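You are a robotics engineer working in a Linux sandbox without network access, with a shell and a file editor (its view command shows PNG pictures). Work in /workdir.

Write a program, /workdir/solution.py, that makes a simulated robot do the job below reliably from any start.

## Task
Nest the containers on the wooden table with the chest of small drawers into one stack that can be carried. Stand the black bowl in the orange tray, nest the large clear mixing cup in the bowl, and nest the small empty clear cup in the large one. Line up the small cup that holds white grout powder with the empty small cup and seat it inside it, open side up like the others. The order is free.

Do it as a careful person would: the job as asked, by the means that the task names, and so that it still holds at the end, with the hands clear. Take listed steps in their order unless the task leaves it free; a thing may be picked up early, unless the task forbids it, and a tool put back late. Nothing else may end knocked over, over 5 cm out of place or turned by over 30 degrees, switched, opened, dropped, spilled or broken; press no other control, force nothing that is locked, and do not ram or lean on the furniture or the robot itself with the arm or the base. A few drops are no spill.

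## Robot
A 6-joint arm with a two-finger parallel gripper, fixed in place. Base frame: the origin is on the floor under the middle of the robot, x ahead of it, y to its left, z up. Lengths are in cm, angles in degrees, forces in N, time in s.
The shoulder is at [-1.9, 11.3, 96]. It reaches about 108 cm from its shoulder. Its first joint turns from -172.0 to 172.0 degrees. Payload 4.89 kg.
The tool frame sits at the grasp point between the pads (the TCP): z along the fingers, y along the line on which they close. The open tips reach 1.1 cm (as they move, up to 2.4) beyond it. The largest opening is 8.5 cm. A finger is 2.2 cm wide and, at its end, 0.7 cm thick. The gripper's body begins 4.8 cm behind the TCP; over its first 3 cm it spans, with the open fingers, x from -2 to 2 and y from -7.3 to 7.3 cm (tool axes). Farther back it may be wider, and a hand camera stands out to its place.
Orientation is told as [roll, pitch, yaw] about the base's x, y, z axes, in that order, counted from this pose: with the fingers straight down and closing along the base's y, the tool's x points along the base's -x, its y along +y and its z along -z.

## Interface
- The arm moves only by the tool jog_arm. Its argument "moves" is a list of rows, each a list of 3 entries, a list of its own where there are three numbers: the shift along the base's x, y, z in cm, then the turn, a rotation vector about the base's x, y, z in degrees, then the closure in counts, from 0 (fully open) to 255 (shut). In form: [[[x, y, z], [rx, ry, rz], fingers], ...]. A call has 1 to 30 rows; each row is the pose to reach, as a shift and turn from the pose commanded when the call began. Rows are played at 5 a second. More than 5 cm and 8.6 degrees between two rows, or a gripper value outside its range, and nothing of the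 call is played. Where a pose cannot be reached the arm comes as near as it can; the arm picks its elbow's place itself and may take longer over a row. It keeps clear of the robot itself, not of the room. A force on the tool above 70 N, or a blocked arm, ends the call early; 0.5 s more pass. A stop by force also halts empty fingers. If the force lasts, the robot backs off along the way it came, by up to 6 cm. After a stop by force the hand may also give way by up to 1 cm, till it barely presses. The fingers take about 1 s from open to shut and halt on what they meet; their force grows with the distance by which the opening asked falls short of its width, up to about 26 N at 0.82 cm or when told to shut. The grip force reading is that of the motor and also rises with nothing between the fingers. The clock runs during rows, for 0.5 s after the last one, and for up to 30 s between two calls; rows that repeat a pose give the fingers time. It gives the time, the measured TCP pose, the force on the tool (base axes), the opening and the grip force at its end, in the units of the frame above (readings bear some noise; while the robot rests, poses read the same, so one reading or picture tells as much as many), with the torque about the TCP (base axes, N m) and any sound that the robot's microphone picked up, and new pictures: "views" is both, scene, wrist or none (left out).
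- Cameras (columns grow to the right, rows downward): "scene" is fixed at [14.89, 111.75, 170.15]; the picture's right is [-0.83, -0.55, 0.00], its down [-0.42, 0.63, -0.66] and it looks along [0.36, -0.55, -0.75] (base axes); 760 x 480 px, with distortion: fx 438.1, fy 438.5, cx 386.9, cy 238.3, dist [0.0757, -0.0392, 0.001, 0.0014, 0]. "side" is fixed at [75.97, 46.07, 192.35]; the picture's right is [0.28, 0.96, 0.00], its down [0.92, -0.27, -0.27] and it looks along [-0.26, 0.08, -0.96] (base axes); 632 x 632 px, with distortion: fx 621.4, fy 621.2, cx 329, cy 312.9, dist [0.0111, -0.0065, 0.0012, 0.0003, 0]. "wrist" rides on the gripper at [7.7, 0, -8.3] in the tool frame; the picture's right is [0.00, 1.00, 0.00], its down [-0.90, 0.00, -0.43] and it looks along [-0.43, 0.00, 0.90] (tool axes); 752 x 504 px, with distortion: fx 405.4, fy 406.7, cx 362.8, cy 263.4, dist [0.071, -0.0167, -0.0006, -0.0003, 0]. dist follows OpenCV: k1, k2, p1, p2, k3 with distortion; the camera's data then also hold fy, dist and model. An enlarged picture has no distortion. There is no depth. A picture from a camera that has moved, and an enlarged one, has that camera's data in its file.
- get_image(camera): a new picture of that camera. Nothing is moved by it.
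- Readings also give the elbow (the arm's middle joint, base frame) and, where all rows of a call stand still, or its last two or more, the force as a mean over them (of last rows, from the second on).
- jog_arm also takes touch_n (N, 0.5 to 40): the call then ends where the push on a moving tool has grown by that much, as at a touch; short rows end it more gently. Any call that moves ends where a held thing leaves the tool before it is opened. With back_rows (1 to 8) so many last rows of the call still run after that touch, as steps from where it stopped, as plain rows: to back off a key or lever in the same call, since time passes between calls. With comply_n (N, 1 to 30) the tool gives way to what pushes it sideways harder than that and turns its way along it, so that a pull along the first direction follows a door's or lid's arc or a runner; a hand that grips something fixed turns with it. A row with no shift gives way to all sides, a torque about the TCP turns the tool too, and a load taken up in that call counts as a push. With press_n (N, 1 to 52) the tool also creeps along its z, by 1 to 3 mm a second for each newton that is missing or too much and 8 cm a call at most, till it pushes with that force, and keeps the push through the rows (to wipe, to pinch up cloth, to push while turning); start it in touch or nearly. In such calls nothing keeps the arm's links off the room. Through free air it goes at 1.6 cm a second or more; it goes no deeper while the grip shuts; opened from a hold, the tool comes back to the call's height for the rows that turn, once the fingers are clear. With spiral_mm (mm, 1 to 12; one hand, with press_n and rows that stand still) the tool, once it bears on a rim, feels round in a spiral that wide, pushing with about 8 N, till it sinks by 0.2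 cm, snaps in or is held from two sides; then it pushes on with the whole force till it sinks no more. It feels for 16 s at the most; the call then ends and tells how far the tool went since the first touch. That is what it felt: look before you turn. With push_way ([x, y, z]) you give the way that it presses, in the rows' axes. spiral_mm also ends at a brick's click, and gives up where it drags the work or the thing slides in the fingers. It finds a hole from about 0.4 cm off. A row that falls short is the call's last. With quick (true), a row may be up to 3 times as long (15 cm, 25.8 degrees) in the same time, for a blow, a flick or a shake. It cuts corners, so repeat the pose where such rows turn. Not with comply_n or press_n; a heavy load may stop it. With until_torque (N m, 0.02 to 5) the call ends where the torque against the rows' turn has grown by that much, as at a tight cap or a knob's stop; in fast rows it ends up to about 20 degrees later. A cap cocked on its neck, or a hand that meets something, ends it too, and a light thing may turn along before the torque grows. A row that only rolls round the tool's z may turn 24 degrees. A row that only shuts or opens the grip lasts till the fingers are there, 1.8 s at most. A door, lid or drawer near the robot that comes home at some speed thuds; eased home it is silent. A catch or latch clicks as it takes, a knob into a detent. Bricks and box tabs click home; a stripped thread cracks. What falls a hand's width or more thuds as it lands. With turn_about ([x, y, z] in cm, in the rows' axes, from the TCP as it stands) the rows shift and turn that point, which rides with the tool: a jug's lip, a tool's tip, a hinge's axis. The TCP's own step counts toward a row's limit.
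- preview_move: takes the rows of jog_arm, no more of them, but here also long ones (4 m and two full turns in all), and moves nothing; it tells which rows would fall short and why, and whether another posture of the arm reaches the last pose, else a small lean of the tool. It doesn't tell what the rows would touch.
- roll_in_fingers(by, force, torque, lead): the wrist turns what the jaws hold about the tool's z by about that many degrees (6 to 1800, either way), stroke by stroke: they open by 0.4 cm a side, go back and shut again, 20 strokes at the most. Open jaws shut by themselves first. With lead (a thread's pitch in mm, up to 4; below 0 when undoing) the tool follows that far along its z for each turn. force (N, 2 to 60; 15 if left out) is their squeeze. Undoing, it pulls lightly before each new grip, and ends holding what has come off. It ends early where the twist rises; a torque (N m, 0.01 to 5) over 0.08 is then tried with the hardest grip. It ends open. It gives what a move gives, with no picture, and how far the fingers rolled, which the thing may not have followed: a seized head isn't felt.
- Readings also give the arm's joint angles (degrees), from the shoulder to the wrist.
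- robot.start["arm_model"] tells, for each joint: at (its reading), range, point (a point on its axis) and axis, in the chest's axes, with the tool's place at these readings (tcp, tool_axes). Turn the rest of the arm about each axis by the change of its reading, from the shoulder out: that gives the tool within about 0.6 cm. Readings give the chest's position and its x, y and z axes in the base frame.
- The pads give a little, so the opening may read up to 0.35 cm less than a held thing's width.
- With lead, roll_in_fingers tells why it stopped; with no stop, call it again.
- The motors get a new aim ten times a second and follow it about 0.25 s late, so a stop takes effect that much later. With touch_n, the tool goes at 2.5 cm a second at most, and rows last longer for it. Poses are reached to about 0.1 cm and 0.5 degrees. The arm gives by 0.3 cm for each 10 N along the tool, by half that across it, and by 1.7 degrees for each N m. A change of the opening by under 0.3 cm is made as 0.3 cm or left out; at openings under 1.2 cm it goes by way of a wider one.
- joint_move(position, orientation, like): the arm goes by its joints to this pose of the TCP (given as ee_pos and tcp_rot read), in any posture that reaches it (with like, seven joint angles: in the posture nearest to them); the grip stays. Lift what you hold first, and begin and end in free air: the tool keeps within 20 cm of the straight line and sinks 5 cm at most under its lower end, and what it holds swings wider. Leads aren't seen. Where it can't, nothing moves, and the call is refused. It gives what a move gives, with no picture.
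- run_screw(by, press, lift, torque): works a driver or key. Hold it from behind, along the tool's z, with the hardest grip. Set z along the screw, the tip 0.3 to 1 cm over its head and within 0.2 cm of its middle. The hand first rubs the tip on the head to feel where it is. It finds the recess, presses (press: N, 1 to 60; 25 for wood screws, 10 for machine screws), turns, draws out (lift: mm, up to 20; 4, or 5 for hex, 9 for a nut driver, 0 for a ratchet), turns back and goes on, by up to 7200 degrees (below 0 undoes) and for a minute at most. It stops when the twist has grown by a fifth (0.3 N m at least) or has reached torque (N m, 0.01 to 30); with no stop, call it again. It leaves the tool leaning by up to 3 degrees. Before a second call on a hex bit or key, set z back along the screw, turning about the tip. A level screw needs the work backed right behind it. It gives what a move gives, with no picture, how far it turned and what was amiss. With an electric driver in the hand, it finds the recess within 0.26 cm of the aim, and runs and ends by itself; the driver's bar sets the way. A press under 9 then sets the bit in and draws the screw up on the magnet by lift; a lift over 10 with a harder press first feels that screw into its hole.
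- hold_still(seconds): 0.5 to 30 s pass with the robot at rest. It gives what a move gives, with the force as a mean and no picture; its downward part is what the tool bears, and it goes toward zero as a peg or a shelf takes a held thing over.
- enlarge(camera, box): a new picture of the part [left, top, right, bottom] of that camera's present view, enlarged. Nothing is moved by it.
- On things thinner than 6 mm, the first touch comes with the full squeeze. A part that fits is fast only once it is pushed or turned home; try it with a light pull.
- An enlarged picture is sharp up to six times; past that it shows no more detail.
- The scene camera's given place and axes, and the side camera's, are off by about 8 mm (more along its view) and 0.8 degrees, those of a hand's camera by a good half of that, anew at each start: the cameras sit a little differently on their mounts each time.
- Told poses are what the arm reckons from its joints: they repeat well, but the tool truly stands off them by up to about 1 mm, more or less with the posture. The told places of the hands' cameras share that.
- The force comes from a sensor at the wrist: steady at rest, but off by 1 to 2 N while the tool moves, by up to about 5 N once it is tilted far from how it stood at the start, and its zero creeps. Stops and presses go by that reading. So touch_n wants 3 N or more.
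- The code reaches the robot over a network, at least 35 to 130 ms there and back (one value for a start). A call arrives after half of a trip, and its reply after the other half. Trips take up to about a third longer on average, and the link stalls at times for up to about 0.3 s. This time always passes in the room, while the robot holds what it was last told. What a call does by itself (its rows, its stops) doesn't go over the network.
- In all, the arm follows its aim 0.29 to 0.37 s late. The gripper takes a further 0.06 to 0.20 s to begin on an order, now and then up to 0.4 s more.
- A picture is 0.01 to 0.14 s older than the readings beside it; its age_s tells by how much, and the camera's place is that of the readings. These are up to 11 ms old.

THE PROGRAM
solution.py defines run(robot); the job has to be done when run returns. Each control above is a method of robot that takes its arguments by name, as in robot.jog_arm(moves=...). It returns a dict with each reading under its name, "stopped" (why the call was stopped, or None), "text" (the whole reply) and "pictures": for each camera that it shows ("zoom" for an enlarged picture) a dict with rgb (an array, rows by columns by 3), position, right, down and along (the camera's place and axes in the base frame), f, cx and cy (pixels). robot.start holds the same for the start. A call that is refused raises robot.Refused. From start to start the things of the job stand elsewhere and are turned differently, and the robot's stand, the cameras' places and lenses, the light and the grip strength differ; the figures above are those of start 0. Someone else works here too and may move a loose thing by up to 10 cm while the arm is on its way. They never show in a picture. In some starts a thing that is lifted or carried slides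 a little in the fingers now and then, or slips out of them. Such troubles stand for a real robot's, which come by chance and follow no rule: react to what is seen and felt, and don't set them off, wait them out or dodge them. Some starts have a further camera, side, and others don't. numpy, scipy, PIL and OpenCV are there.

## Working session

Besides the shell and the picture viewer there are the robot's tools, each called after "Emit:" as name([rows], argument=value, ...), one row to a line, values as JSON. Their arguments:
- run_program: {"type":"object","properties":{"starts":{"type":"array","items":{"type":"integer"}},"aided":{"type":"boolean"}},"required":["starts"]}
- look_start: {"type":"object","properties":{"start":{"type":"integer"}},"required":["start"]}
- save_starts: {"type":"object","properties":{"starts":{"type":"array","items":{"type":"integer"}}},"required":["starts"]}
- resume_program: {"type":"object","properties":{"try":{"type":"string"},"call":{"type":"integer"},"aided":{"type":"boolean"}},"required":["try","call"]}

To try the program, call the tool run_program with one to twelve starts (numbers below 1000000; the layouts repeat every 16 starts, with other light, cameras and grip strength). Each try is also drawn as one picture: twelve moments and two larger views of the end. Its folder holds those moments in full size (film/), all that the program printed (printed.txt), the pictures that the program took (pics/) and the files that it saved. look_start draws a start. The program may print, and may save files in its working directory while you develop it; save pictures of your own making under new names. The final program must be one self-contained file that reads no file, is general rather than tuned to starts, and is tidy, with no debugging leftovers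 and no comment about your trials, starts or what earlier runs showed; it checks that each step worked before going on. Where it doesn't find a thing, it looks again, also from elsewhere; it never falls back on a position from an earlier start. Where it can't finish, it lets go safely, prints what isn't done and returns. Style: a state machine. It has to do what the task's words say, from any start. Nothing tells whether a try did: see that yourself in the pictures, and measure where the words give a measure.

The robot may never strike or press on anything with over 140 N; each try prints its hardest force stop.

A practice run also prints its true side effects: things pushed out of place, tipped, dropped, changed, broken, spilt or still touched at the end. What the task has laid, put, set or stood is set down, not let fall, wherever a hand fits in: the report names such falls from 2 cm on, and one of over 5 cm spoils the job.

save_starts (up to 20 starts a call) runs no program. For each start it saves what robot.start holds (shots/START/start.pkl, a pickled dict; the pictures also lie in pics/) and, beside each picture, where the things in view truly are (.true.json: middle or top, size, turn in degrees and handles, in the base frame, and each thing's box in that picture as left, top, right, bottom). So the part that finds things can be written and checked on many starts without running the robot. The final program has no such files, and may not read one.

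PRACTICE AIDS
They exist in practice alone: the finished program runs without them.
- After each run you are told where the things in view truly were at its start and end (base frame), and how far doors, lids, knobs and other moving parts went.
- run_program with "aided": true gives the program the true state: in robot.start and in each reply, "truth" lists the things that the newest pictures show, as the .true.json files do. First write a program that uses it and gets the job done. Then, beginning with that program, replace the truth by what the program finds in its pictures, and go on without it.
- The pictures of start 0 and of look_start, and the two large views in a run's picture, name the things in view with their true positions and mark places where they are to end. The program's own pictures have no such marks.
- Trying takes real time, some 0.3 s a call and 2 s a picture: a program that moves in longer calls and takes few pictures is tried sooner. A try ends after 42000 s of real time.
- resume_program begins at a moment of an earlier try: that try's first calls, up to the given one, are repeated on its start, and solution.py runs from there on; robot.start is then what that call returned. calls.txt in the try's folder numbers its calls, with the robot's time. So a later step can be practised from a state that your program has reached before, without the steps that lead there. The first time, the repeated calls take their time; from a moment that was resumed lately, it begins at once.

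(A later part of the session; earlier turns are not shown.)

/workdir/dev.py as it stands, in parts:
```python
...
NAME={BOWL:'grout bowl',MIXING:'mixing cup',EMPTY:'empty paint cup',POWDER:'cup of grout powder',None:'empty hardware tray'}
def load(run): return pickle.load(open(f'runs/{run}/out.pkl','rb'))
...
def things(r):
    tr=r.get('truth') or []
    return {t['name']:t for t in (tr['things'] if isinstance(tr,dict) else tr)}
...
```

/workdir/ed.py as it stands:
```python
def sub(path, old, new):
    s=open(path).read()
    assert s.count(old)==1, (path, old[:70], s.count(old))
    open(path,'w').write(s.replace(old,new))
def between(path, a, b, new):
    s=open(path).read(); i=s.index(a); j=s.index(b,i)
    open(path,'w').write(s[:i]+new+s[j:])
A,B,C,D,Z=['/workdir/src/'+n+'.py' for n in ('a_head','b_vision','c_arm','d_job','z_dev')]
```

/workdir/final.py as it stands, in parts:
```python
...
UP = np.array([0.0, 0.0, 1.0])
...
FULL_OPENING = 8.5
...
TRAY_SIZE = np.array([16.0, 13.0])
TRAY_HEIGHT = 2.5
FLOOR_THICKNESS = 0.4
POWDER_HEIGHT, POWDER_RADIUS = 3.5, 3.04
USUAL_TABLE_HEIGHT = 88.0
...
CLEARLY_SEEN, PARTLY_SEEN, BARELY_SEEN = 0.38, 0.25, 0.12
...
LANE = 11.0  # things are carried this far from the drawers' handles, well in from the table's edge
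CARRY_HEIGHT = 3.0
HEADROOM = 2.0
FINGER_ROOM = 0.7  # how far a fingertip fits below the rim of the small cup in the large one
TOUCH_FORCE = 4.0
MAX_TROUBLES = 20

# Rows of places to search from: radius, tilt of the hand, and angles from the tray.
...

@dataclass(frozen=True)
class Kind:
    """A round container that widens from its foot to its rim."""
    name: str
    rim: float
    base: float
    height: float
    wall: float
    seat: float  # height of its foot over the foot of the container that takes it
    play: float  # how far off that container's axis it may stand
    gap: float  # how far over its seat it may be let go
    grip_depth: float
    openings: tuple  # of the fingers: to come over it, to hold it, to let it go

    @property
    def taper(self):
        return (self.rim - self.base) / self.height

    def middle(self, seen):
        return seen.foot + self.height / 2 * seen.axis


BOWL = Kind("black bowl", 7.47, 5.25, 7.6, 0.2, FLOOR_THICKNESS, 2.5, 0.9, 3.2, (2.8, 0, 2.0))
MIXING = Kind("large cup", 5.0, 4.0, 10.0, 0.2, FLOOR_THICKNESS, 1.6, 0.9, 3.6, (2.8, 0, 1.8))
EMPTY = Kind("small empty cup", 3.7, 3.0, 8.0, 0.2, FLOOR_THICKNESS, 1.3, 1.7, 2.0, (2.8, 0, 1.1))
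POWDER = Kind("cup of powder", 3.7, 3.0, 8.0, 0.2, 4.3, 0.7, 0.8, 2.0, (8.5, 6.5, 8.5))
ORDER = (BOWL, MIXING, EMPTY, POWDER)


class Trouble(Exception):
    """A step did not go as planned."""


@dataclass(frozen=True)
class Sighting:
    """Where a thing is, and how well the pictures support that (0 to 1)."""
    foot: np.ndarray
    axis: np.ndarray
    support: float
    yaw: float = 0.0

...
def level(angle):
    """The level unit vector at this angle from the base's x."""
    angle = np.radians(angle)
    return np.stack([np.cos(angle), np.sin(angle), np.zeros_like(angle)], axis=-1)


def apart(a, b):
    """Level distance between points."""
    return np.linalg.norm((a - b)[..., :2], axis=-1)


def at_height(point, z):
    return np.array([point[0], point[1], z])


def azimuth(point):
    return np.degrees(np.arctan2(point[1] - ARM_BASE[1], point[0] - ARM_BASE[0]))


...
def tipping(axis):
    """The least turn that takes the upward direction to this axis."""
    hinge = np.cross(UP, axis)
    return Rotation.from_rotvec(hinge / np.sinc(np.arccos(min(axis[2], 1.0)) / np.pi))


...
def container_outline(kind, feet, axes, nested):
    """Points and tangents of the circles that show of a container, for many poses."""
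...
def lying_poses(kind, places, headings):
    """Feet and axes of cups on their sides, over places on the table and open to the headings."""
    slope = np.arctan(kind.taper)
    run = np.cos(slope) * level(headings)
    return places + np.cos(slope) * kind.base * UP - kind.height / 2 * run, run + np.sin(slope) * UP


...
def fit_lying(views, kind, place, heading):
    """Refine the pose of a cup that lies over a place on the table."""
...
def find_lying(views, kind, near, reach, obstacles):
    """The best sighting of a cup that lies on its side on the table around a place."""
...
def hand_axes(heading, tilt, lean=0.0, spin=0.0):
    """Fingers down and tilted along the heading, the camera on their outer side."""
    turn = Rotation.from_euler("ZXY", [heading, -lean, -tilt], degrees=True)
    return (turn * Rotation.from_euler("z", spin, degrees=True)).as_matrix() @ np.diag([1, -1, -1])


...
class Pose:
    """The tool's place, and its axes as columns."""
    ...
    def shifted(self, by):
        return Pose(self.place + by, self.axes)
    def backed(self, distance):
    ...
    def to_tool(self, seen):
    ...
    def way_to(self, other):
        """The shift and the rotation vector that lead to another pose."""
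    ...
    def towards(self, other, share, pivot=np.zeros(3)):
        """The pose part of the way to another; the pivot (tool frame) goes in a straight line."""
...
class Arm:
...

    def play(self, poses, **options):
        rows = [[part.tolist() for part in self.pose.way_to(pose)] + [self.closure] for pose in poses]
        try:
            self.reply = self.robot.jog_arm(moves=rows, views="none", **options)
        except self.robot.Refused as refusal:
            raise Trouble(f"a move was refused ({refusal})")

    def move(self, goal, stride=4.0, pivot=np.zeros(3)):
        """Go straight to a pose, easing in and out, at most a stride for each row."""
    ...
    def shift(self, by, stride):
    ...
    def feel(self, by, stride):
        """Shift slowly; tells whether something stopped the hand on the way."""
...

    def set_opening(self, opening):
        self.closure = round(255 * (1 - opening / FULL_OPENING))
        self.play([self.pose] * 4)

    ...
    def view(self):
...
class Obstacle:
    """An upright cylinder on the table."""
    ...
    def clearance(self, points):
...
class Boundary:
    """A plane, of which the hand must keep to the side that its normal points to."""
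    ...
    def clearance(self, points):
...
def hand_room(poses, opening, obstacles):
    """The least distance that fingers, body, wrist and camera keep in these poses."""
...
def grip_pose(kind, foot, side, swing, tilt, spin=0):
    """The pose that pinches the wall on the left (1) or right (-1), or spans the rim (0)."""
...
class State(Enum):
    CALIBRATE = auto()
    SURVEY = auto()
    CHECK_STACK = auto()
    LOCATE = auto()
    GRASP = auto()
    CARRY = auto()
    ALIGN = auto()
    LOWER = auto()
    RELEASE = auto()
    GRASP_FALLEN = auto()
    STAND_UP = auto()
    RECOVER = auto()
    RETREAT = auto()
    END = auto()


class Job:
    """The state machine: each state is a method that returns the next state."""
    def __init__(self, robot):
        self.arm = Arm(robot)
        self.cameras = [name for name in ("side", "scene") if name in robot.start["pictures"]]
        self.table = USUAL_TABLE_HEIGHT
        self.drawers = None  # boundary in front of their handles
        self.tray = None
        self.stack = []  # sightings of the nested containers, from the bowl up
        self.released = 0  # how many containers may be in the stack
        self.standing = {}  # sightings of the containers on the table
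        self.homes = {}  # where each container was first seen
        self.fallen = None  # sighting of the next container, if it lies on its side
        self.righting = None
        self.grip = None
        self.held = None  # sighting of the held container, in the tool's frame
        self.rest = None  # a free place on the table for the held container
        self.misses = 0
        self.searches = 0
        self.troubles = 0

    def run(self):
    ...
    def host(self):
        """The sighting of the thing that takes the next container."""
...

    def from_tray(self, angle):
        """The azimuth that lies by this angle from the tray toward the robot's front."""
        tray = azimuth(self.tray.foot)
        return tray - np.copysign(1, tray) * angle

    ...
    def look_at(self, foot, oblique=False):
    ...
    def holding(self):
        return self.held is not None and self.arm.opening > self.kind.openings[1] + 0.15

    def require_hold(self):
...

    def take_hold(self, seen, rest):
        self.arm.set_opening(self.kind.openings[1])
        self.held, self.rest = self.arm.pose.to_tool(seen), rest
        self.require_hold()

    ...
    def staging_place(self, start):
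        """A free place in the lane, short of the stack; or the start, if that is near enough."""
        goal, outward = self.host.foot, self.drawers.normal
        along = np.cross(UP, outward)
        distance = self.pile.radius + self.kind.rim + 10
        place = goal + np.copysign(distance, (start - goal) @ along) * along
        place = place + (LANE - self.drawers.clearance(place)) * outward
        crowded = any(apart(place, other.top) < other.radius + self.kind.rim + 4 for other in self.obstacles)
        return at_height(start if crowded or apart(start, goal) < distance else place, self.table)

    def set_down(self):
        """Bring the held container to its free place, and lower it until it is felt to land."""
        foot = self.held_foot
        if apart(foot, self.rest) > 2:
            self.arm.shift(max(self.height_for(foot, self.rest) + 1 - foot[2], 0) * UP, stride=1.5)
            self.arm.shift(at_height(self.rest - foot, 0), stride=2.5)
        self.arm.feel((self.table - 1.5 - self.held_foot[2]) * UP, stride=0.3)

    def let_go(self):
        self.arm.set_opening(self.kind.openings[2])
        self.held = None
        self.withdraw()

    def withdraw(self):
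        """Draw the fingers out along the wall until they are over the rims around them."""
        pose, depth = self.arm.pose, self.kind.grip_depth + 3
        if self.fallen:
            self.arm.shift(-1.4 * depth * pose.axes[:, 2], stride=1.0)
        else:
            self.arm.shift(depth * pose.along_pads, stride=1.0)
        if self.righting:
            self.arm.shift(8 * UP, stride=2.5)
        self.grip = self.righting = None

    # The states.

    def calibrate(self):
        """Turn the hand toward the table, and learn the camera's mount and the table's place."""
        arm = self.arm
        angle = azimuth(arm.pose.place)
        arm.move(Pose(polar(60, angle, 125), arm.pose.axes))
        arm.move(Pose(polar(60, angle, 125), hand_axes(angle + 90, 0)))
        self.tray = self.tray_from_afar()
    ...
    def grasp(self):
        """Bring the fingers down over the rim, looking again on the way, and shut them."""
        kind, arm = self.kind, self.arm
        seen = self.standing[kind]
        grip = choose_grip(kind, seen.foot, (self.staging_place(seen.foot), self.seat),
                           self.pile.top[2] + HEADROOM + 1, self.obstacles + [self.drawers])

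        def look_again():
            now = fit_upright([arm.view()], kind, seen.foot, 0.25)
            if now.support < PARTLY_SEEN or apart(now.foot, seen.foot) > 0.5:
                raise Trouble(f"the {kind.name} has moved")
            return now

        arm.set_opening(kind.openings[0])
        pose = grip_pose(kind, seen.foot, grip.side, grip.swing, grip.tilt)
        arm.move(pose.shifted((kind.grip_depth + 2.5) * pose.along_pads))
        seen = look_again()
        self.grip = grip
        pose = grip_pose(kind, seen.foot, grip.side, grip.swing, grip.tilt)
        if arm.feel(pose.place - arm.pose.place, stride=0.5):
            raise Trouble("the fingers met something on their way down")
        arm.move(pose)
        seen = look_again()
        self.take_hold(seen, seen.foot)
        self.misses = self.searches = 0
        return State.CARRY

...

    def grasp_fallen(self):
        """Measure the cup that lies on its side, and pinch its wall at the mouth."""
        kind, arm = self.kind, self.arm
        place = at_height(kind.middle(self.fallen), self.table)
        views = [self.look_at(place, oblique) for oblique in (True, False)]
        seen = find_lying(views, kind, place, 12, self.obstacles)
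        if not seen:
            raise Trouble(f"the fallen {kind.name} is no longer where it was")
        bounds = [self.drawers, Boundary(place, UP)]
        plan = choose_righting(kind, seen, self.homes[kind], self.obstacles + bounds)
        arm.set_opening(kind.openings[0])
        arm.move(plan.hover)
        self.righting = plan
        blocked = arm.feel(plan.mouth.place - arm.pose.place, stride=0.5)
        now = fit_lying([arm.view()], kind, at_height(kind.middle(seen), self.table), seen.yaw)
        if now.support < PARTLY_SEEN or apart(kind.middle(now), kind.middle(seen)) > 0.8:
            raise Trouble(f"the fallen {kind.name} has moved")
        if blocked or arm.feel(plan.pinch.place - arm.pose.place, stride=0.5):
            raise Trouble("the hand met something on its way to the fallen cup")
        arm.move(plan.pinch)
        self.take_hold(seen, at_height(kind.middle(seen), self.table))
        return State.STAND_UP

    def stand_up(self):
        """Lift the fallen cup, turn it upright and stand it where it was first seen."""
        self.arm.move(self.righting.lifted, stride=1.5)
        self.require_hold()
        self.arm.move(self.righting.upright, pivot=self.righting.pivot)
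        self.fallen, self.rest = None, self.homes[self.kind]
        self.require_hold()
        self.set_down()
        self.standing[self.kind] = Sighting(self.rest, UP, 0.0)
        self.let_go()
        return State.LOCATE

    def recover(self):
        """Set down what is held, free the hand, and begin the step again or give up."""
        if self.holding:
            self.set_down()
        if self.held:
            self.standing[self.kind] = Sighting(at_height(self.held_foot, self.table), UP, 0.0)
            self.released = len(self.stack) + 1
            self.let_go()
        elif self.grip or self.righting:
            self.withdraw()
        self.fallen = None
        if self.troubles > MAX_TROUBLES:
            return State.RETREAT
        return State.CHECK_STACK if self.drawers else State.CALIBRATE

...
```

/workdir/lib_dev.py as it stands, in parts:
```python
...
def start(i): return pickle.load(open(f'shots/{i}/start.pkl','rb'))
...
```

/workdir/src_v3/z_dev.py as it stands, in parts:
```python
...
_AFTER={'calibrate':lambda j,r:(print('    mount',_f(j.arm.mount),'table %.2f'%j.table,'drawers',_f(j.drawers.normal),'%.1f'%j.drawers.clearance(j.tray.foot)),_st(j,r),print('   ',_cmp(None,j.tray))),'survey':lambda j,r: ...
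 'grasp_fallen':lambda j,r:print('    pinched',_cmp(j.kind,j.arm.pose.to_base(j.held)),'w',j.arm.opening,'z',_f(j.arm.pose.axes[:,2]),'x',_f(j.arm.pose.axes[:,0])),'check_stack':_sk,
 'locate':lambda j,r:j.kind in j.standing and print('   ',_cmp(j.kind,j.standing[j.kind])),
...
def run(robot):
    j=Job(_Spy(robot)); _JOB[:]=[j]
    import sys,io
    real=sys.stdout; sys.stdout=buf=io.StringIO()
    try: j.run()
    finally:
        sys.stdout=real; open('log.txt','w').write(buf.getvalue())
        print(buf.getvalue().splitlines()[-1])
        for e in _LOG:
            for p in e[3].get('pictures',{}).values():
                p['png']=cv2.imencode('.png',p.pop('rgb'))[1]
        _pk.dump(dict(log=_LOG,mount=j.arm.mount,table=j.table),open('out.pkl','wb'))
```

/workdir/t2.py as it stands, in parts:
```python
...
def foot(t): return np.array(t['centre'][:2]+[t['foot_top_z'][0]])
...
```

```bash
cd /workdir && cat > e2.py <<'E'
from ed import *
s=open(C).read()
i=s.index('@dataclass(frozen=True)\nclass Rescue:')
s=s[:i]+'''@dataclass(frozen=True)
class Rescue:
    """How a fallen cup is taken, and then brought to a better pose."""
    approach: tuple  # the hand's poses: over the cup, just clear of it, and in the grip
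    way: tuple  # its poses with the cup, the last one on the table again
    openings: tuple
    outcome: Sighting


def laid_over(pose, seen, clear):
    """The approach to a grip on the standing cup, carried over to the cup as it lies."""
    turn = tipping(seen.axis).as_matrix()
    grip = Pose(seen.foot + turn @ (pose.place - seen.foot), turn @ pose.axes)
    return grip.backed(clear).shifted(7 * UP), grip.backed(clear), grip


def ways_to_stand_up(kind, seen, home):
    """Pinch the wall at the mouth, turn the cup upright in the air and bring it home."""
    lift = (np.hypot(kind.rim, kind.height / 2) + 2.5 - kind.base) * UP
    aloft = kind.middle(seen) + lift - kind.height / 2 * UP
    for side, around, tilt, spin in product((1, -1), range(0, 360, 10), (35, 42, 50), (0, 180)):
        clear = (kind.grip_depth + 2) / np.cos(np.radians(tilt))
        approach = laid_over(grip_pose(kind, seen.foot, side, around, tilt, spin), seen, clear)
        if approach[-1].axes[2, 2] > -0.3:
            continue
        for swing in (-50, -20, 15, 50):
            upright = grip_pose(kind, aloft, side, swing, tilt, spin)
            way = [upright.shifted(foot - aloft) for foot in (aloft, at_height(home, aloft[2]), home)]
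            cost = tilt + 0.1 * np.linalg.norm(approach[-1].way_to(upright)[1])
            yield cost, Rescue(approach, (approach[-1].shifted(lift), *way), kind.openings,
                               Sighting(home, UP, 0.0))


def ways_to_turn_round(kind, seen, places):
    """Span the cup near its foot, and lay it in the open with its mouth toward the robot."""
    height = min(kind.height / 2, (FULL_OPENING / 2 - 0.12 - kind.base) / kind.taper)
    openings = FULL_OPENING, 2 * (kind.base + height * kind.taper) - 0.8, FULL_OPENING
    middle, lift = at_height(kind.middle(seen), places[0][2]), 1.5 * UP
    for roll, tilt, spin in product(range(-30, 31, 10), (85, 100, 115, 130), (0, 180)):
        span = Pose(seen.foot + (height - 1.1) * UP, hand_axes(seen.yaw + roll, tilt, spin=spin))
        approach = laid_over(span.backed(0.5), seen, kind.base + 2.5)
        lifted = approach[-1].shifted(lift)
        for place, aside in product(places, range(-60, 61, 15)):
            heading = azimuth(place) + 180 + aside
            turn = Rotation.from_euler("z", heading - seen.yaw, degrees=True).as_matrix()
            turned = Pose(place + turn @ (lifted.place - middle), turn @ lifted.axes)
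            way = lifted, lifted.shifted(place - middle), turned, turned.shifted(-lift)
            cost = 100 + 0.5 * (abs(roll) + abs(tilt - 100) + abs(aside))
            yield cost, Rescue(approach, way, openings,
                               Sighting(*lying_poses(kind, place, heading), 0.0, heading))


def choose_rescue(kind, seen, hand, candidates, things, bounds):
    """The easiest of the ways to take a fallen cup that is within reach and has room."""
    def passing(stops, pivot):
        return [start.towards(end, share, pivot) for start, end in zip(stops, stops[1:])
                for share in np.linspace(0, 1, 9)]

    body = container_outline(kind, seen.foot[None], seen.axis[None], nested=False)[0][0]
    narrowest = min(0.5, *(thing.clearance(body) - 0.3 for thing in things))
    best, least = None, np.inf
    for cost, plan in sorted(candidates, key=lambda candidate: candidate[0]):
        stops = *plan.approach, *plan.way, plan.way[-1].shifted(12 * UP)
        if cost >= least or not all(pose.reachable for pose in stops):
            continue
        grip = plan.approach[-1]
        empty = passing((hand, *plan.approach), np.zeros(3))
        laden = passing((grip, *plan.way), kind.middle(grip.to_tool(seen)))
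        swept = np.vstack([pose.place + (body - grip.place) @ grip.axes @ pose.axes.T for pose in laden])
        room = hand_room(empty + laden, plan.openings[0], things + bounds)
        cost += 20 * max(1.5 - room, 0)
        if (room > 0 and cost < least and all(thing.clearance(swept) > narrowest for thing in things)
                and all(pose.reachable for pose in empty + laden)):
            best, least = plan, cost
    if not best:
        raise Trouble(f"no grip on the fallen {kind.name} is within reach")
    return best
'''
open(C,'w').write(s)
sub(A,"return seen.foot + self.height / 2 * seen.axis","return seen.foot + self.height / 2 * seen.axis")
sub(A,"TRAY_HEIGHT = 2.5\n","TRAY_HEIGHT = 2.5\nTRAY_RADIUS = np.linalg.norm(TRAY_SIZE) / 2\n")
sub(A,"MAX_TROUBLES = 20\n","MAX_TROUBLES, MAX_RESCUES = 20, 10\n")
sub(C,'''    def play(self, poses, **options):''','''    @property
    def gripping(self):
        """Whether something keeps the fingers from closing as far as asked."""
        return self.opening > FULL_OPENING * (1 - self.closure / 255) + 0.15

    def play(self, poses, **options):''')
sub(D,"    STAND_UP = auto()\n","    MOVE_FALLEN = auto()\n")
sub(D,"        self.righting = None\n        self.grip = None","        self.rescue = None\n        self.grip = None")
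sub(D,"        self.searches = 0\n        self.troubles = 0","        self.searches = 0\n        self.rescues = 0\n        self.troubles = 0")
between(D,'''    @property
    def pile(self):''','''    def from_tray(''','''    @property
    def over_stack(self):
        """The height at which a foot passes over the stack."""
        tops = [seen.foot[2] + kind.height for kind, seen in zip(ORDER, self.stack)]
        return max(tops, default=self.table + TRAY_HEIGHT) + HEADROOM

    @property
    def obstacles(self):
        """The tray, what is in it, and the containers that wait for their turn."""
        waiting = [(kind, seen) for kind, seen in self.standing.items() if kind is not self.kind]
        return [Obstacle(self.tray.foot + TRAY_HEIGHT * UP, TRAY_RADIUS)] + [
            Obstacle(seen.foot + kind.height * UP, kind.rim) for kind, seen in [*zip(ORDER, self.stack), *waiting]]

    def beside_stack(self, toward, distance, lane):
        """The place this far along the table from the stack, and this far from the handles."""
        along = np.cross(UP, self.drawers.normal)
        place = self.tray.foot + np.copysign(distance, (toward - self.tray.foot) @ along) * along
        return place + (lane - self.drawers.clearance(place)) * self.drawers.normal

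''')
sub(D,'''        return self.held is not None and self.arm.opening > self.kind.openings[1] + 0.15
''','''        return self.held is not None and self.arm.gripping

    @property
    def openings(self):
        return (self.rescue or self.kind).openings
''')
sub(D,'''    def take_hold(self, seen, rest):
        self.arm.set_opening(self.kind.openings[1])
        self.held, self.rest = self.arm.pose.to_tool(seen), rest''','''    def take_hold(self, seen):
        self.arm.set_opening(self.openings[1])
        self.held, self.rest = self.arm.pose.to_tool(seen), seen.foot''')
between(D,'''        goal, outward = self.host.foot, self.drawers.normal''','''    def set_down(self):''','''        distance = TRAY_RADIUS + self.kind.rim + 10
        place = self.beside_stack(start, distance, LANE)
        crowded = any(apart(place, other.top) < other.radius + self.kind.rim + 4 for other in self.obstacles)
        return at_height(start if crowded or apart(start, self.tray.foot) < distance else place, self.table)

''')
sub(D,"self.arm.set_opening(self.kind.openings[2])","self.arm.set_opening(self.openings[2])")
between(D,'''        pose, depth = self.arm.pose, self.kind.grip_depth + 3''','''    # The states.''','''        pose, depth, rescue = self.arm.pose, self.kind.grip_depth + 3, self.rescue
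        self.grip = self.rescue = None
        self.arm.move(pose.backed(1.4 * depth) if self.fallen else pose.shifted(depth * pose.along_pads), 1.0)
        if rescue:
            self.arm.shift(max(self.table + 17 - self.arm.pose.place[2], 0) * UP, stride=2.5)

''')
s=open(D).read()
s=s.replace("self.pile.top[2] + HEADROOM","self.over_stack").replace("self.take_hold(seen, seen.foot)","self.take_hold(seen)")
s=s.replace("elif self.grip or self.righting:","elif self.grip or self.rescue:")
open(D,'w').write(s)
between(D,"    def grasp_fallen(self):","    def recover(self):",'''    def grasp_fallen(self):
        """Measure the cup that lies on its side, and take it in the easiest way."""
        kind, arm, home = self.kind, self.arm, self.homes[self.kind]
        self.rescues += 1
        if self.rescues > MAX_RESCUES:
            return State.RETREAT
        place = at_height(kind.middle(self.fallen), self.table)
        views = [self.look_at(place, oblique) for oblique in (True, False)]
        seen = find_lying(views, kind, place, 12, self.obstacles)
        if not seen:
            raise Trouble(f"the fallen {kind.name} is no longer where it was")
        clearings = [self.beside_stack(home, distance, lane) for distance, lane in CLEARINGS]
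        ways = [*ways_to_stand_up(kind, seen, home), *ways_to_turn_round(kind, seen, clearings)]
        plan = choose_rescue(kind, seen, arm.pose, ways, self.obstacles, [self.drawers, Boundary(home, UP)])
        over, clear, grip = plan.approach
        arm.set_opening(plan.openings[0])
        arm.move(over)
        self.rescue = plan
        arm.ease_to(clear)
        now = fit_lying([arm.view()], kind, at_height(kind.middle(seen), self.table), seen.yaw)
        error = kind.middle(now) - kind.middle(seen)
        if now.support < PARTLY_SEEN or np.linalg.norm(error) > 0.8:
            raise Trouble(f"the fallen {kind.name} has moved")
        arm.move(clear.shifted(error))
        arm.ease_to(grip.shifted(error))
        self.take_hold(now)
        return State.MOVE_FALLEN

    def move_fallen(self):
        """Lift the fallen cup, and set it down upright or at least lying more handily."""
        outcome = self.rescue.outcome
        for pose in self.rescue.way[:-1]:
            self.arm.move(pose, stride=2.5, pivot=self.kind.middle(self.held))
            self.require_hold()
        self.rest = outcome.foot
        self.set_down()
        if outcome.tilt > 0:
            self.fallen = outcome
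        else:
            self.fallen, self.standing[self.kind] = None, outcome
        self.let_go()
        return State.GRASP_FALLEN if self.fallen else State.LOCATE

''')
sub(C,'''    def set_opening(self, opening):''','''    def ease_to(self, goal):
        """Go slowly to a pose along a way that should be free."""
        if self.feel(goal.place - self.pose.place, stride=0.5):
            raise Trouble("the hand met something on its way")
        self.move(goal)

    def set_opening(self, opening):''')
sub(D,'''        pose = grip_pose(kind, seen.foot, grip.side, grip.swing, grip.tilt)
        if arm.feel(pose.place - arm.pose.place, stride=0.5):
            raise Trouble("the fingers met something on their way down")
        arm.move(pose)
''','''        arm.ease_to(grip_pose(kind, seen.foot, grip.side, grip.swing, grip.tilt))
''')
sub(A,"CARRY_HEIGHT = 3.0\n","CLEARINGS = tuple(product((26, 32), (16, 20)))  # distances from the stack and from the handles\nCARRY_HEIGHT = 3.0\n")
# dev shim
sub(Z,"    try: j.run()\n","    try: _INJ(j,robot) if '_INJ' in globals() else j.run()\n")
sub(Z,"'w',j.arm.opening,'z',","'w',j.arm.opening,j.arm.reply['gripper_force'],j.rescue.openings,'z',")
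E
python3 e2.py && grep -n "pile\|righting" src/*.py; cat > build.sh <<'E'
#!/bin/bash
cd /workdir
cat src/[a-d]_*.py > final.py
if [ "$1" = dev ]; then cat final.py src/z_dev.py $2 > solution.py; else cp final.py solution.py; fi
python3 -c "import ast;ast.parse(open('solution.py').read())" && wc -l solution.py
E
cat > mkinj.py <<'E'
# python3 mkinj.py RUN CALL [extra.py] -> inj.py : state of the job injected for resume_program
from dev import *
run,call=sys.argv[1],int(sys.argv[2]); D=load(run)
T={};first={}
for e in D['log'][:call]:
    for n,t in things(e[3]).items(): T[n]=t; first.setdefault(n,t)
n=D['log'][call-1][3]['_job']['n']; tab=D['table']
line=[l for l in open(f'runs/{run}/log.txt') if 'drawers' in l][0]
clear=float(line.split()[-1]); tray=np.array([*first[NAME[None]]['centre'][:2],tab])
nrm=-level(45.)
open('inj.py','w').write(f'''
def _INJ(j,robot):
    j.arm.mount=np.array({[float(x) for x in D['mount']]}); j.table={tab}
    j.tray=Sighting(np.array({[float(x) for x in tray]}),UP,1.0,{float(T[NAME[None]]['yaw'])})
    nrm=-level(45.); j.drawers=Boundary(j.tray.foot-{clear}*nrm,nrm); j.released={n}
    j.homes=dict(zip(ORDER,map(np.array,{[[*first[NAME[k]]['centre'][:2],tab] for k in ORDER]})))
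    for k in ORDER[{n}+1:]: j.standing[k]=Sighting(j.homes[k],UP,1.0)
    Job.calibrate=lambda self: (_PRE(self) if '_PRE' in globals() else State.CHECK_STACK)
    j.run()
'''+(open(sys.argv[3]).read() if len(sys.argv)>3 else ''))
E
python3 mkinj.py 016_start3 64 && ./build.sh dev inj.py && cat inj.py | cut -c1-150
```

```text
1354 solution.py

def _INJ(j,robot):
    j.arm.mount=np.array([-0.288611468673, -0.22574027950392733, -0.10357517887436087, 0.2354806478638888, -0.1265236999605548, -0.760602075382505]); 
    j.tray=Sighting(np.array([32.2, 84.8, 88.07964942114339]),UP,1.0,-110.0)
    nrm=-level(45.); j.drawers=Boundary(j.tray.foot-17.8*nrm,nrm); j.released=1
    j.homes=dict(zip(ORDER,map(np.array,[[49.0, 66.0, 88.07964942114339], [61.9, 57.3, 88.07964942114339], [65.6, 44.3, 88.07964942114339], [76.6, 39.
    for k in ORDER[1+1:]: j.standing[k]=Sighting(j.homes[k],UP,1.0)
    Job.calibrate=lambda self: (_PRE(self) if '_PRE' in globals() else State.CHECK_STACK)
    j.run()
```

Emit:
resume_program(try="016_start3", call=64, aided=true)

```text
start 3: the program ran to its end; ended at 407 s after 137 calls; force stops 0; side effects: none; picture: runs/017_start3/film.png
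truly, at the start (base frame, cm): grout bowl middle [49.0, 66.0, 91.8], turned -45.0 degrees; empty hardware tray middle [32.2, 84.8, 89.2], turned -110.0 degrees; mixing cup middle [61.9, 57.3, 93.0], turned 123.0 degrees; empty paint cup middle [65.6, 44.3, 92.0], turned -118.0 degrees; cup of grout powder middle [76.6, 39.4, 92.0], turned -45.0 degrees
truly, at the end (base frame, cm): grout bowl middle [32.1, 84.7, 92.2], turned -27.0 degrees; empty hardware tray middle [32.2, 84.8, 89.2], turned -110.0 degrees; mixing cup middle [31.9, 84.7, 93.8], turned -130.0 degrees; empty paint cup middle [32.6, 84.7, 93.2], turned -81.0 degrees; cup of grout powder middle [32.6, 84.7, 97.5], turned -1.0 degrees
truly, parts that move: yellow nuts drawer slides from 0 (shut) to 160 (open) mm: 0 at the start, 0 to 0 on the way, 0 at the end; old hardware drawer slides from 0 (shut) to 160 (open) mm: 0 at the start, 0 to 0 on the way, 0 at the end; tees drawer slides from 0 (shut) to 160 (open) mm: 0 at the start, 0 to 0 on the way, 0 at the end; elbows drawer slides from 0 (shut) to 160 (open) mm: 0 at the start, 0 to 0 on the way, 0 at the end; catches drawer slides from 0 (shut) to 160 (open) mm: 0 at the start, 0 to 0 on the way, 0 at the end; nickel hinges drawer slides from 0 (shut) to 160 (open) mm: 0 at the start, 0 to 0 on the way, 0 at the end; braces drawer slides from 0 (shut) to 160 (open) mm: 0 at the start, 0 to 0 on the way, 0 at the end; red nuts drawer slides from 0 (shut) to 160 (open) mm: 0 at the start, 0 to 0 on the way, 0 at the end
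Done: all containers are nested in one stack.
```

```bash
cd /workdir && sed -n 1,48p runs/017_start3/log.txt | cut -c1-200; python3 dev.py 017_start3 0 80 grasp_fallen move_fallen locate
```

```text
CHECK_STACK  (call 0, t=116)
    tray sup 0.44 foot [32.21 84.88 88.08] tilt 0.0 | err [0.01 0.08 0.13] true tilt 0
    black bowl sup 0.88 foot [32.06 84.72 88.39] tilt 0.0 | err [-0.04 0.02 -0.01] true tilt 0
LOCATE  (call 4, t=121)
SURVEY  (call 4, t=121)
    small empty cup sup 0.56 foot [65.58 44.32 88.08] tilt 0.0 | err [-0.02 0.02 0.08] true tilt 0
    cup of powder sup 0.66 foot [76.51 39.43 88.08] tilt 0.0 | err [-0.09 0.03 0.08] true tilt 0
    fallen large cup sup 0.62 foot [52.60 77.68 92.06] tilt 84.3 | err [-0.07 0.02 0.06] true tilt 84 yaw 104
GRASP_FALLEN  (call 14, t=134)
    lying 2 large cup sup 0.59 foot [52.63 77.71 92.06] tilt 84.3 | err [-0.03 0.05 0.06] true tilt 84 yaw 104
    lying 1 large cup sup 0.61 foot [52.57 77.72 92.06] tilt 84.3 | err [-0.06 0.07 0.06] true tilt 84 yaw 103
    pinched large cup sup 0.61 foot [52.57 77.72 92.06] tilt 84.3 | err [-0.06 0.07 0.16] true tilt 84 w 7.85 18.1 (8.5, 7.46, 8.5) z [0.33 0.09 -0.94] x [-0.20 0.98 0.02]
MOVE_FALLEN  (call 27, t=176)
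   call 31 stop: stopped in row 7: the force on the tool changed by as much as was asked; the commanded pose now lies on the row's line, as far along as the tool got  [-0.30 0.80 2.00]
GRASP_FALLEN  (call 34, t=196)
    lying 2 large cup sup 0.60 foot [55.02 70.55 92.06] tilt 84.3 | err [-0.14 -0.10 0.06] true tilt 84 yaw 221
    lying 1 large cup sup 0.54 foot [55.39 70.14 92.06] tilt 84.3 | err [0.04 -0.27 0.06] true tilt 84 yaw 217
    pinched large cup sup 0.54 foot [55.39 70.14 92.06] tilt 84.3 | err [0.14 -0.47 -0.04] true tilt 83 w 0.79 42.5 (2.8, 0, 1.8) z [0.24 0.92 -0.30] x [-0.97 0.22 -0.09]
MOVE_FALLEN  (call 48, t=229)
   call 52 stop: stopped in row 17: the force on the tool changed by as much as was asked; the commanded pose now lies on the row's line, as far along as the tool got  [0.70 0.60 1.30]
LOCATE  (call 55, t=249)
    large cup sup 0.71 foot [61.99 59.16 88.08] tilt 0.0 | err [-0.01 -0.04 0.08] true tilt 0
GRASP  (call 57, t=252)
    again large cup sup 0.46 foot [62.01 59.20 88.08] tilt 0.0 | err [0.01 -0.00 0.08] true tilt 0 shift 0.05
    again large cup sup 0.49 foot [61.98 59.12 88.08] tilt 0.0 | err [-0.02 -0.08 0.08] true tilt 0 shift 0.08
    Grip(side=1, tilt=30, swing=3, final_swing=3) width 0.76 force 42.3
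CARRY  (call 64, t=265)
    held large cup sup 0.55 foot [62.00 59.40 90.93] tilt 0.3 | err [0.12 -0.08 -0.17] true tilt 1 in tool [-4.33 3.68 7.92] w 0.76 depth 3.45
    held large cup sup 0.58 foot [54.91 71.95 91.21] tilt 1.7 | err [-0.00 0.05 0.01] true tilt 2 in tool [-4.16 3.57 7.88] w 0.72 depth 3.55
    held large cup sup 0.59 foot [54.80 71.72 98.00] tilt 0.1 | err [-0.01 0.03 0.00] true tilt 1 in tool [-4.16 3.56 7.89] w 0.72 depth 3.53
ALIGN  (call 70, t=272)
    held large cup sup 0.63 foot [32.14 84.69 97.89] tilt 0.3 | err [0.02 0.01 -0.11] true tilt 1 in tool [-4.16 3.64 7.93] w 0.72 depth 3.50
    host black bowl sup 0.45 foot [32.11 84.75 88.39] tilt 0.0 | err [0.01 0.05 -0.01] true tilt 0
LOWER  (call 74, t=280)
   call 76 stop: stopped in row 12: the force on the tool changed by as much as was asked; the commanded pose now lies on the row's line, as far along as the tool got  [-0.70 0.80 1.50]
    -> RELEASE foot-seat [-0.03 0.02 -0.02] large cup sup 0.63 foot [32.03 84.73 88.78] tilt 0.2 | err [0.04 0.01 -0.02] true tilt 0
RELEASE  (call 76, t=288)
CHECK_STACK  (call 78, t=293)
    tray sup 0.49 foot [32.07 85.07 88.08] tilt 0.0 | err [-0.13 0.27 0.13] true tilt 0
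    black bowl sup 0.87 foot [32.04 84.71 88.41] tilt 0.0 | err [-0.06 0.01 0.01] true tilt 0
    large cup sup 0.81 foot [32.02 84.72 88.84] tilt 0.0 | err [-0.08 0.02 0.04] true tilt 0
LOCATE  (call 82, t=297)
    small empty cup sup 0.63 foot [65.60 44.28 88.08] tilt 0.0 | err [-0.00 -0.02 0.08] true tilt 0
GRASP  (call 84, t=303)
    again small empty cup sup 0.43 foot [65.63 44.32 88.08] tilt 0.0 | err [0.03 0.02 0.08] true tilt 0 shift 0.05
    again small empty cup sup 0.41 foot [65.61 44.31 88.08] tilt 0.0 | err [0.01 0.01 0.08] true tilt 0 shift 0.02
    Grip(side=1, tilt=30, swing=3, final_swing=3) width 0.72 force 42.7
CARRY  (call 91, t=314)
```

View /tmp/m.png

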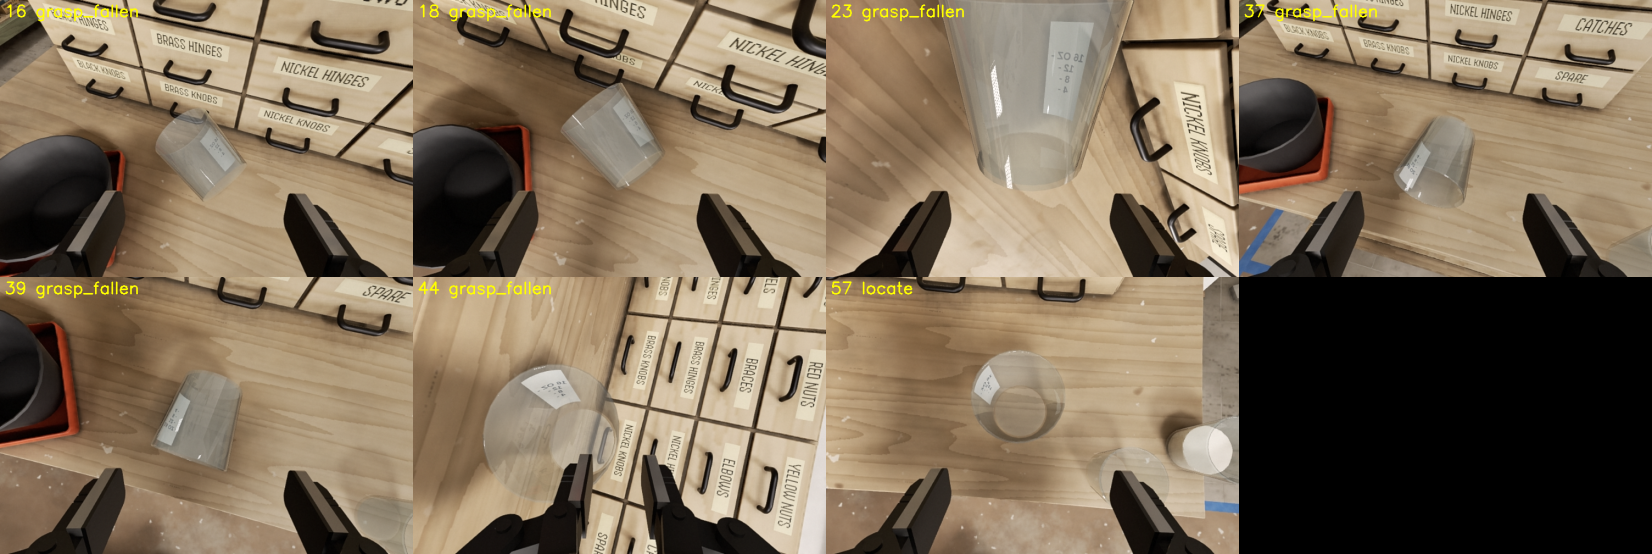

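```bash
cd /workdir && cat > e3.py <<'E'
from ed import *
sub(D,'''        error = kind.middle(now) - kind.middle(seen)
        if now.support < PARTLY_SEEN or np.linalg.norm(error) > 0.8:
            raise Trouble(f"the fallen {kind.name} has moved")
        arm.move(clear.shifted(error))
        arm.ease_to(grip.shifted(error))
        self.take_hold(now)
''','''        if now.support < PARTLY_SEEN or apart(kind.middle(now), kind.middle(seen)) > 0.8:
            raise Trouble(f"the fallen {kind.name} has moved")
        arm.ease_to(grip)
        self.take_hold(seen)
''')
sub(C,'''        if approach[-1].axes[2, 2] > -0.3:
            continue
''','''        steepness = -approach[-1].axes[2, 2]
        if steepness < 0.3:
            continue
''')
sub(C,"cost = tilt + 0.1 * np.linalg.norm(approach[-1].way_to(upright)[1])","cost = tilt + 0.1 * np.linalg.norm(approach[-1].way_to(upright)[1]) - 20 * steepness")
sub('mkinj.py','''line=[l for l in open(f'runs/{run}/log.txt') if 'drawers' in l][0]
clear=float(line.split()[-1]); tray=np.array([*first[NAME[None]]['centre'][:2],tab])
nrm=-level(45.)''','''tray=np.array([*first[NAME[None]]['centre'][:2],tab]); nrm=-level(45.)
mid=np.mean([t['centre'] for k,t in first.items() if k.endswith('drawer')],axis=0); clear=float((tray-mid)@nrm-12.2); print('clear',clear,'n',n)''')
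E
python3 e3.py; python3 mkinj.py 016_start5 91 && ./build.sh dev inj.py
```

```text
clear 20.80420901188211 n 2
1353 solution.py
```

Emit:
resume_program(try="016_start5", call=91, aided=true)

```text
start 5: the program ran to its end; ended at 429 s after 125 calls; force stops 0; side effects: none; picture: runs/018_start5/film.png
truly, at the start (base frame, cm): grout bowl middle [58.2, 69.0, 91.8], turned -150.0 degrees; empty hardware tray middle [42.0, 79.3, 89.2], turned -128.0 degrees; mixing cup middle [75.9, 55.6, 93.0], turned -147.0 degrees; empty paint cup middle [80.9, 43.2, 92.0], turned 151.0 degrees; cup of grout powder middle [87.1, 35.9, 92.0], turned -45.0 degrees
truly, at the end (base frame, cm): grout bowl middle [42.0, 79.3, 92.2], turned -163.0 degrees; empty hardware tray middle [42.1, 79.3, 89.2], turned -127.0 degrees; mixing cup middle [41.9, 79.7, 93.8], turned -115.0 degrees; empty paint cup middle [42.3, 79.8, 93.2], turned 178.0 degrees; cup of grout powder middle [42.3, 79.8, 97.5], turned -8.0 degrees
truly, parts that move: old hardware drawer slides from 0 (shut) to 160 (open) mm: 0 at the start, 0 to 0 on the way, 0 at the end; yellow nuts drawer slides from 0 (shut) to 160 (open) mm: 0 at the start, 0 to 0 on the way, 0 at the end; tees drawer slides from 0 (shut) to 160 (open) mm: 0 at the start, 0 to 0 on the way, 0 at the end; elbows drawer slides from 0 (shut) to 160 (open) mm: 0 at the start, 0 to 0 on the way, 0 at the end; braces drawer slides from 0 (shut) to 160 (open) mm: 0 at the start, 0 to 0 on the way, 0 at the end; red nuts drawer slides from 0 (shut) to 160 (open) mm: 0 at the start, 0 to 0 on the way, 0 at the end; brass hinges drawer slides from 0 (shut) to 160 (open) mm: 0 at the start, 0 to 0 on the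 way, 0 at the end; dowels drawer slides from 0 (shut) to 160 (open) mm: 0 at the start, 0 to 0 on the way, 0 at the end
Done: all containers are nested in one stack.
```

```bash
cd /workdir && cat > rs.sh <<'E'
#!/bin/bash
# rescue-related lines of a run
grep -E -A0 "FALLEN|lying [12]|pinched|^[a-z_]+:|!!|left the tool|RECOVER|SURVEY|fallen|Done|Not done|stop: None" runs/$1/log.txt | sed 's/the commanded pose.*//' | cut -c1-210 | head -${2:-24}
E
chmod +x rs.sh; ./rs.sh 018_start5; python3 mkinj.py 016_start11 87 && ./build.sh dev inj.py
```

```text
SURVEY  (call 4, t=176)
--
    fallen small empty cup sup 0.58 foot [63.50 78.57 91.06] tilt 85.0 | err [-0.08 -0.11 0.11] true tilt 85 yaw 118
GRASP_FALLEN  (call 14, t=188)
    lying 2 small empty cup sup 0.58 foot [63.52 78.61 91.06] tilt 85.0 | err [-0.06 -0.07 0.11] true tilt 85 yaw 118
    lying 2 small empty cup sup 0.33 foot [54.09 70.41 91.06] tilt 85.0 | err [-10.66 -9.23 0.11] true tilt 85 yaw 140
    lying 1 small empty cup sup 0.58 foot [63.50 78.58 91.06] tilt 85.0 | err [-0.07 -0.10 0.11] true tilt 85 yaw 118
    pinched small empty cup sup 0.58 foot [63.52 78.61 91.06] tilt 85.0 | err [0.04 0.03 0.11] true tilt 85 w 6.6 20.2 (8.5, 5.9, 8.5) z [0.04 0.58 -0.81] x [-0.54 0.69 0.48]
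MOVE_FALLEN  (call 26, t=227)
--
GRASP_FALLEN  (call 33, t=245)
    lying 2 small empty cup sup 0.62 foot [65.03 61.67 91.06] tilt 85.0 | err [-0.04 0.00 0.11] true tilt 85 yaw 166
    lying 1 small empty cup sup 0.46 foot [64.98 61.59 91.06] tilt 85.0 | err [-0.10 -0.07 0.11] true tilt 85 yaw 166
    pinched small empty cup sup 0.62 foot [65.03 61.67 91.06] tilt 85.0 | err [0.06 0.20 0.01] true tilt 84 w 0.72 20.9 (2.8, 0, 1.1) z [0.76 -0.11 -0.64] x [-0.64 0.10 -0.77]
MOVE_FALLEN  (call 45, t=274)
   call 47 stop: stopped in row 22: the held thing left the tool; 
move_fallen: a move was stopped (stopped in row 22: the held thing left the tool; 
RECOVER  (call 47, t=281)
--
   call 91 stop: stopped in row 6: the held thing left the tool; 
carry: a move was stopped (stopped in row 6: the held thing left the tool; 
RECOVER  (call 91, t=358)
--
Done: all containers are nested in one stack.
clear 15.801428534987298 n 2
1353 solution.py
```

Emit:
resume_program(try="016_start11", call=87, aided=true)

```text
start 11: the program ran to its end; ended at 385 s after 108 calls; force stops 0; side effects: none; picture: runs/019_start11/film.png
truly, at the start (base frame, cm): grout bowl middle [49.0, 66.0, 91.8], turned -45.0 degrees; empty hardware tray middle [38.8, 82.5, 89.2], turned 161.0 degrees; mixing cup middle [60.3, 54.7, 93.0], turned -45.0 degrees; empty paint cup middle [72.9, 51.0, 92.0], turned 70.0 degrees; cup of grout powder middle [76.6, 39.4, 92.0], turned -45.0 degrees
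truly, at the end (base frame, cm): grout bowl middle [38.8, 82.5, 92.2], turned -32.0 degrees; empty hardware tray middle [38.8, 82.5, 89.2], turned 161.0 degrees; mixing cup middle [38.6, 82.5, 93.8], turned -26.0 degrees; empty paint cup middle [39.2, 82.7, 93.2], turned 71.0 degrees; cup of grout powder middle [39.2, 82.7, 97.5], turned -6.0 degrees
truly, parts that move: old hardware drawer slides from 0 (shut) to 160 (open) mm: 0 at the start, 0 to 0 on the way, 0 at the end; yellow nuts drawer slides from 0 (shut) to 160 (open) mm: 0 at the start, 0 to 0 on the way, 0 at the end; tees drawer slides from 0 (shut) to 160 (open) mm: 0 at the start, 0 to 0 on the way, 0 at the end; catches drawer slides from 0 (shut) to 160 (open) mm: 0 at the start, 0 to 0 on the way, 0 at the end; elbows drawer slides from 0 (shut) to 160 (open) mm: 0 at the start, 0 to 0 on the way, 0 at the end; nickel hinges drawer slides from 0 (shut) to 160 (open) mm: 0 at the start, 0 to 0 on the way, 0 at the end; braces drawer slides from 0 (shut) to 160 (open) mm: 0 at the start, 0 to 0 on the way, 0 at the end; red nuts drawer slides from 0 (shut) to 160 (open) mm: 0 at the start, 0 to 0 on the way, 0 at the end
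Done: all containers are nested in one stack.
```

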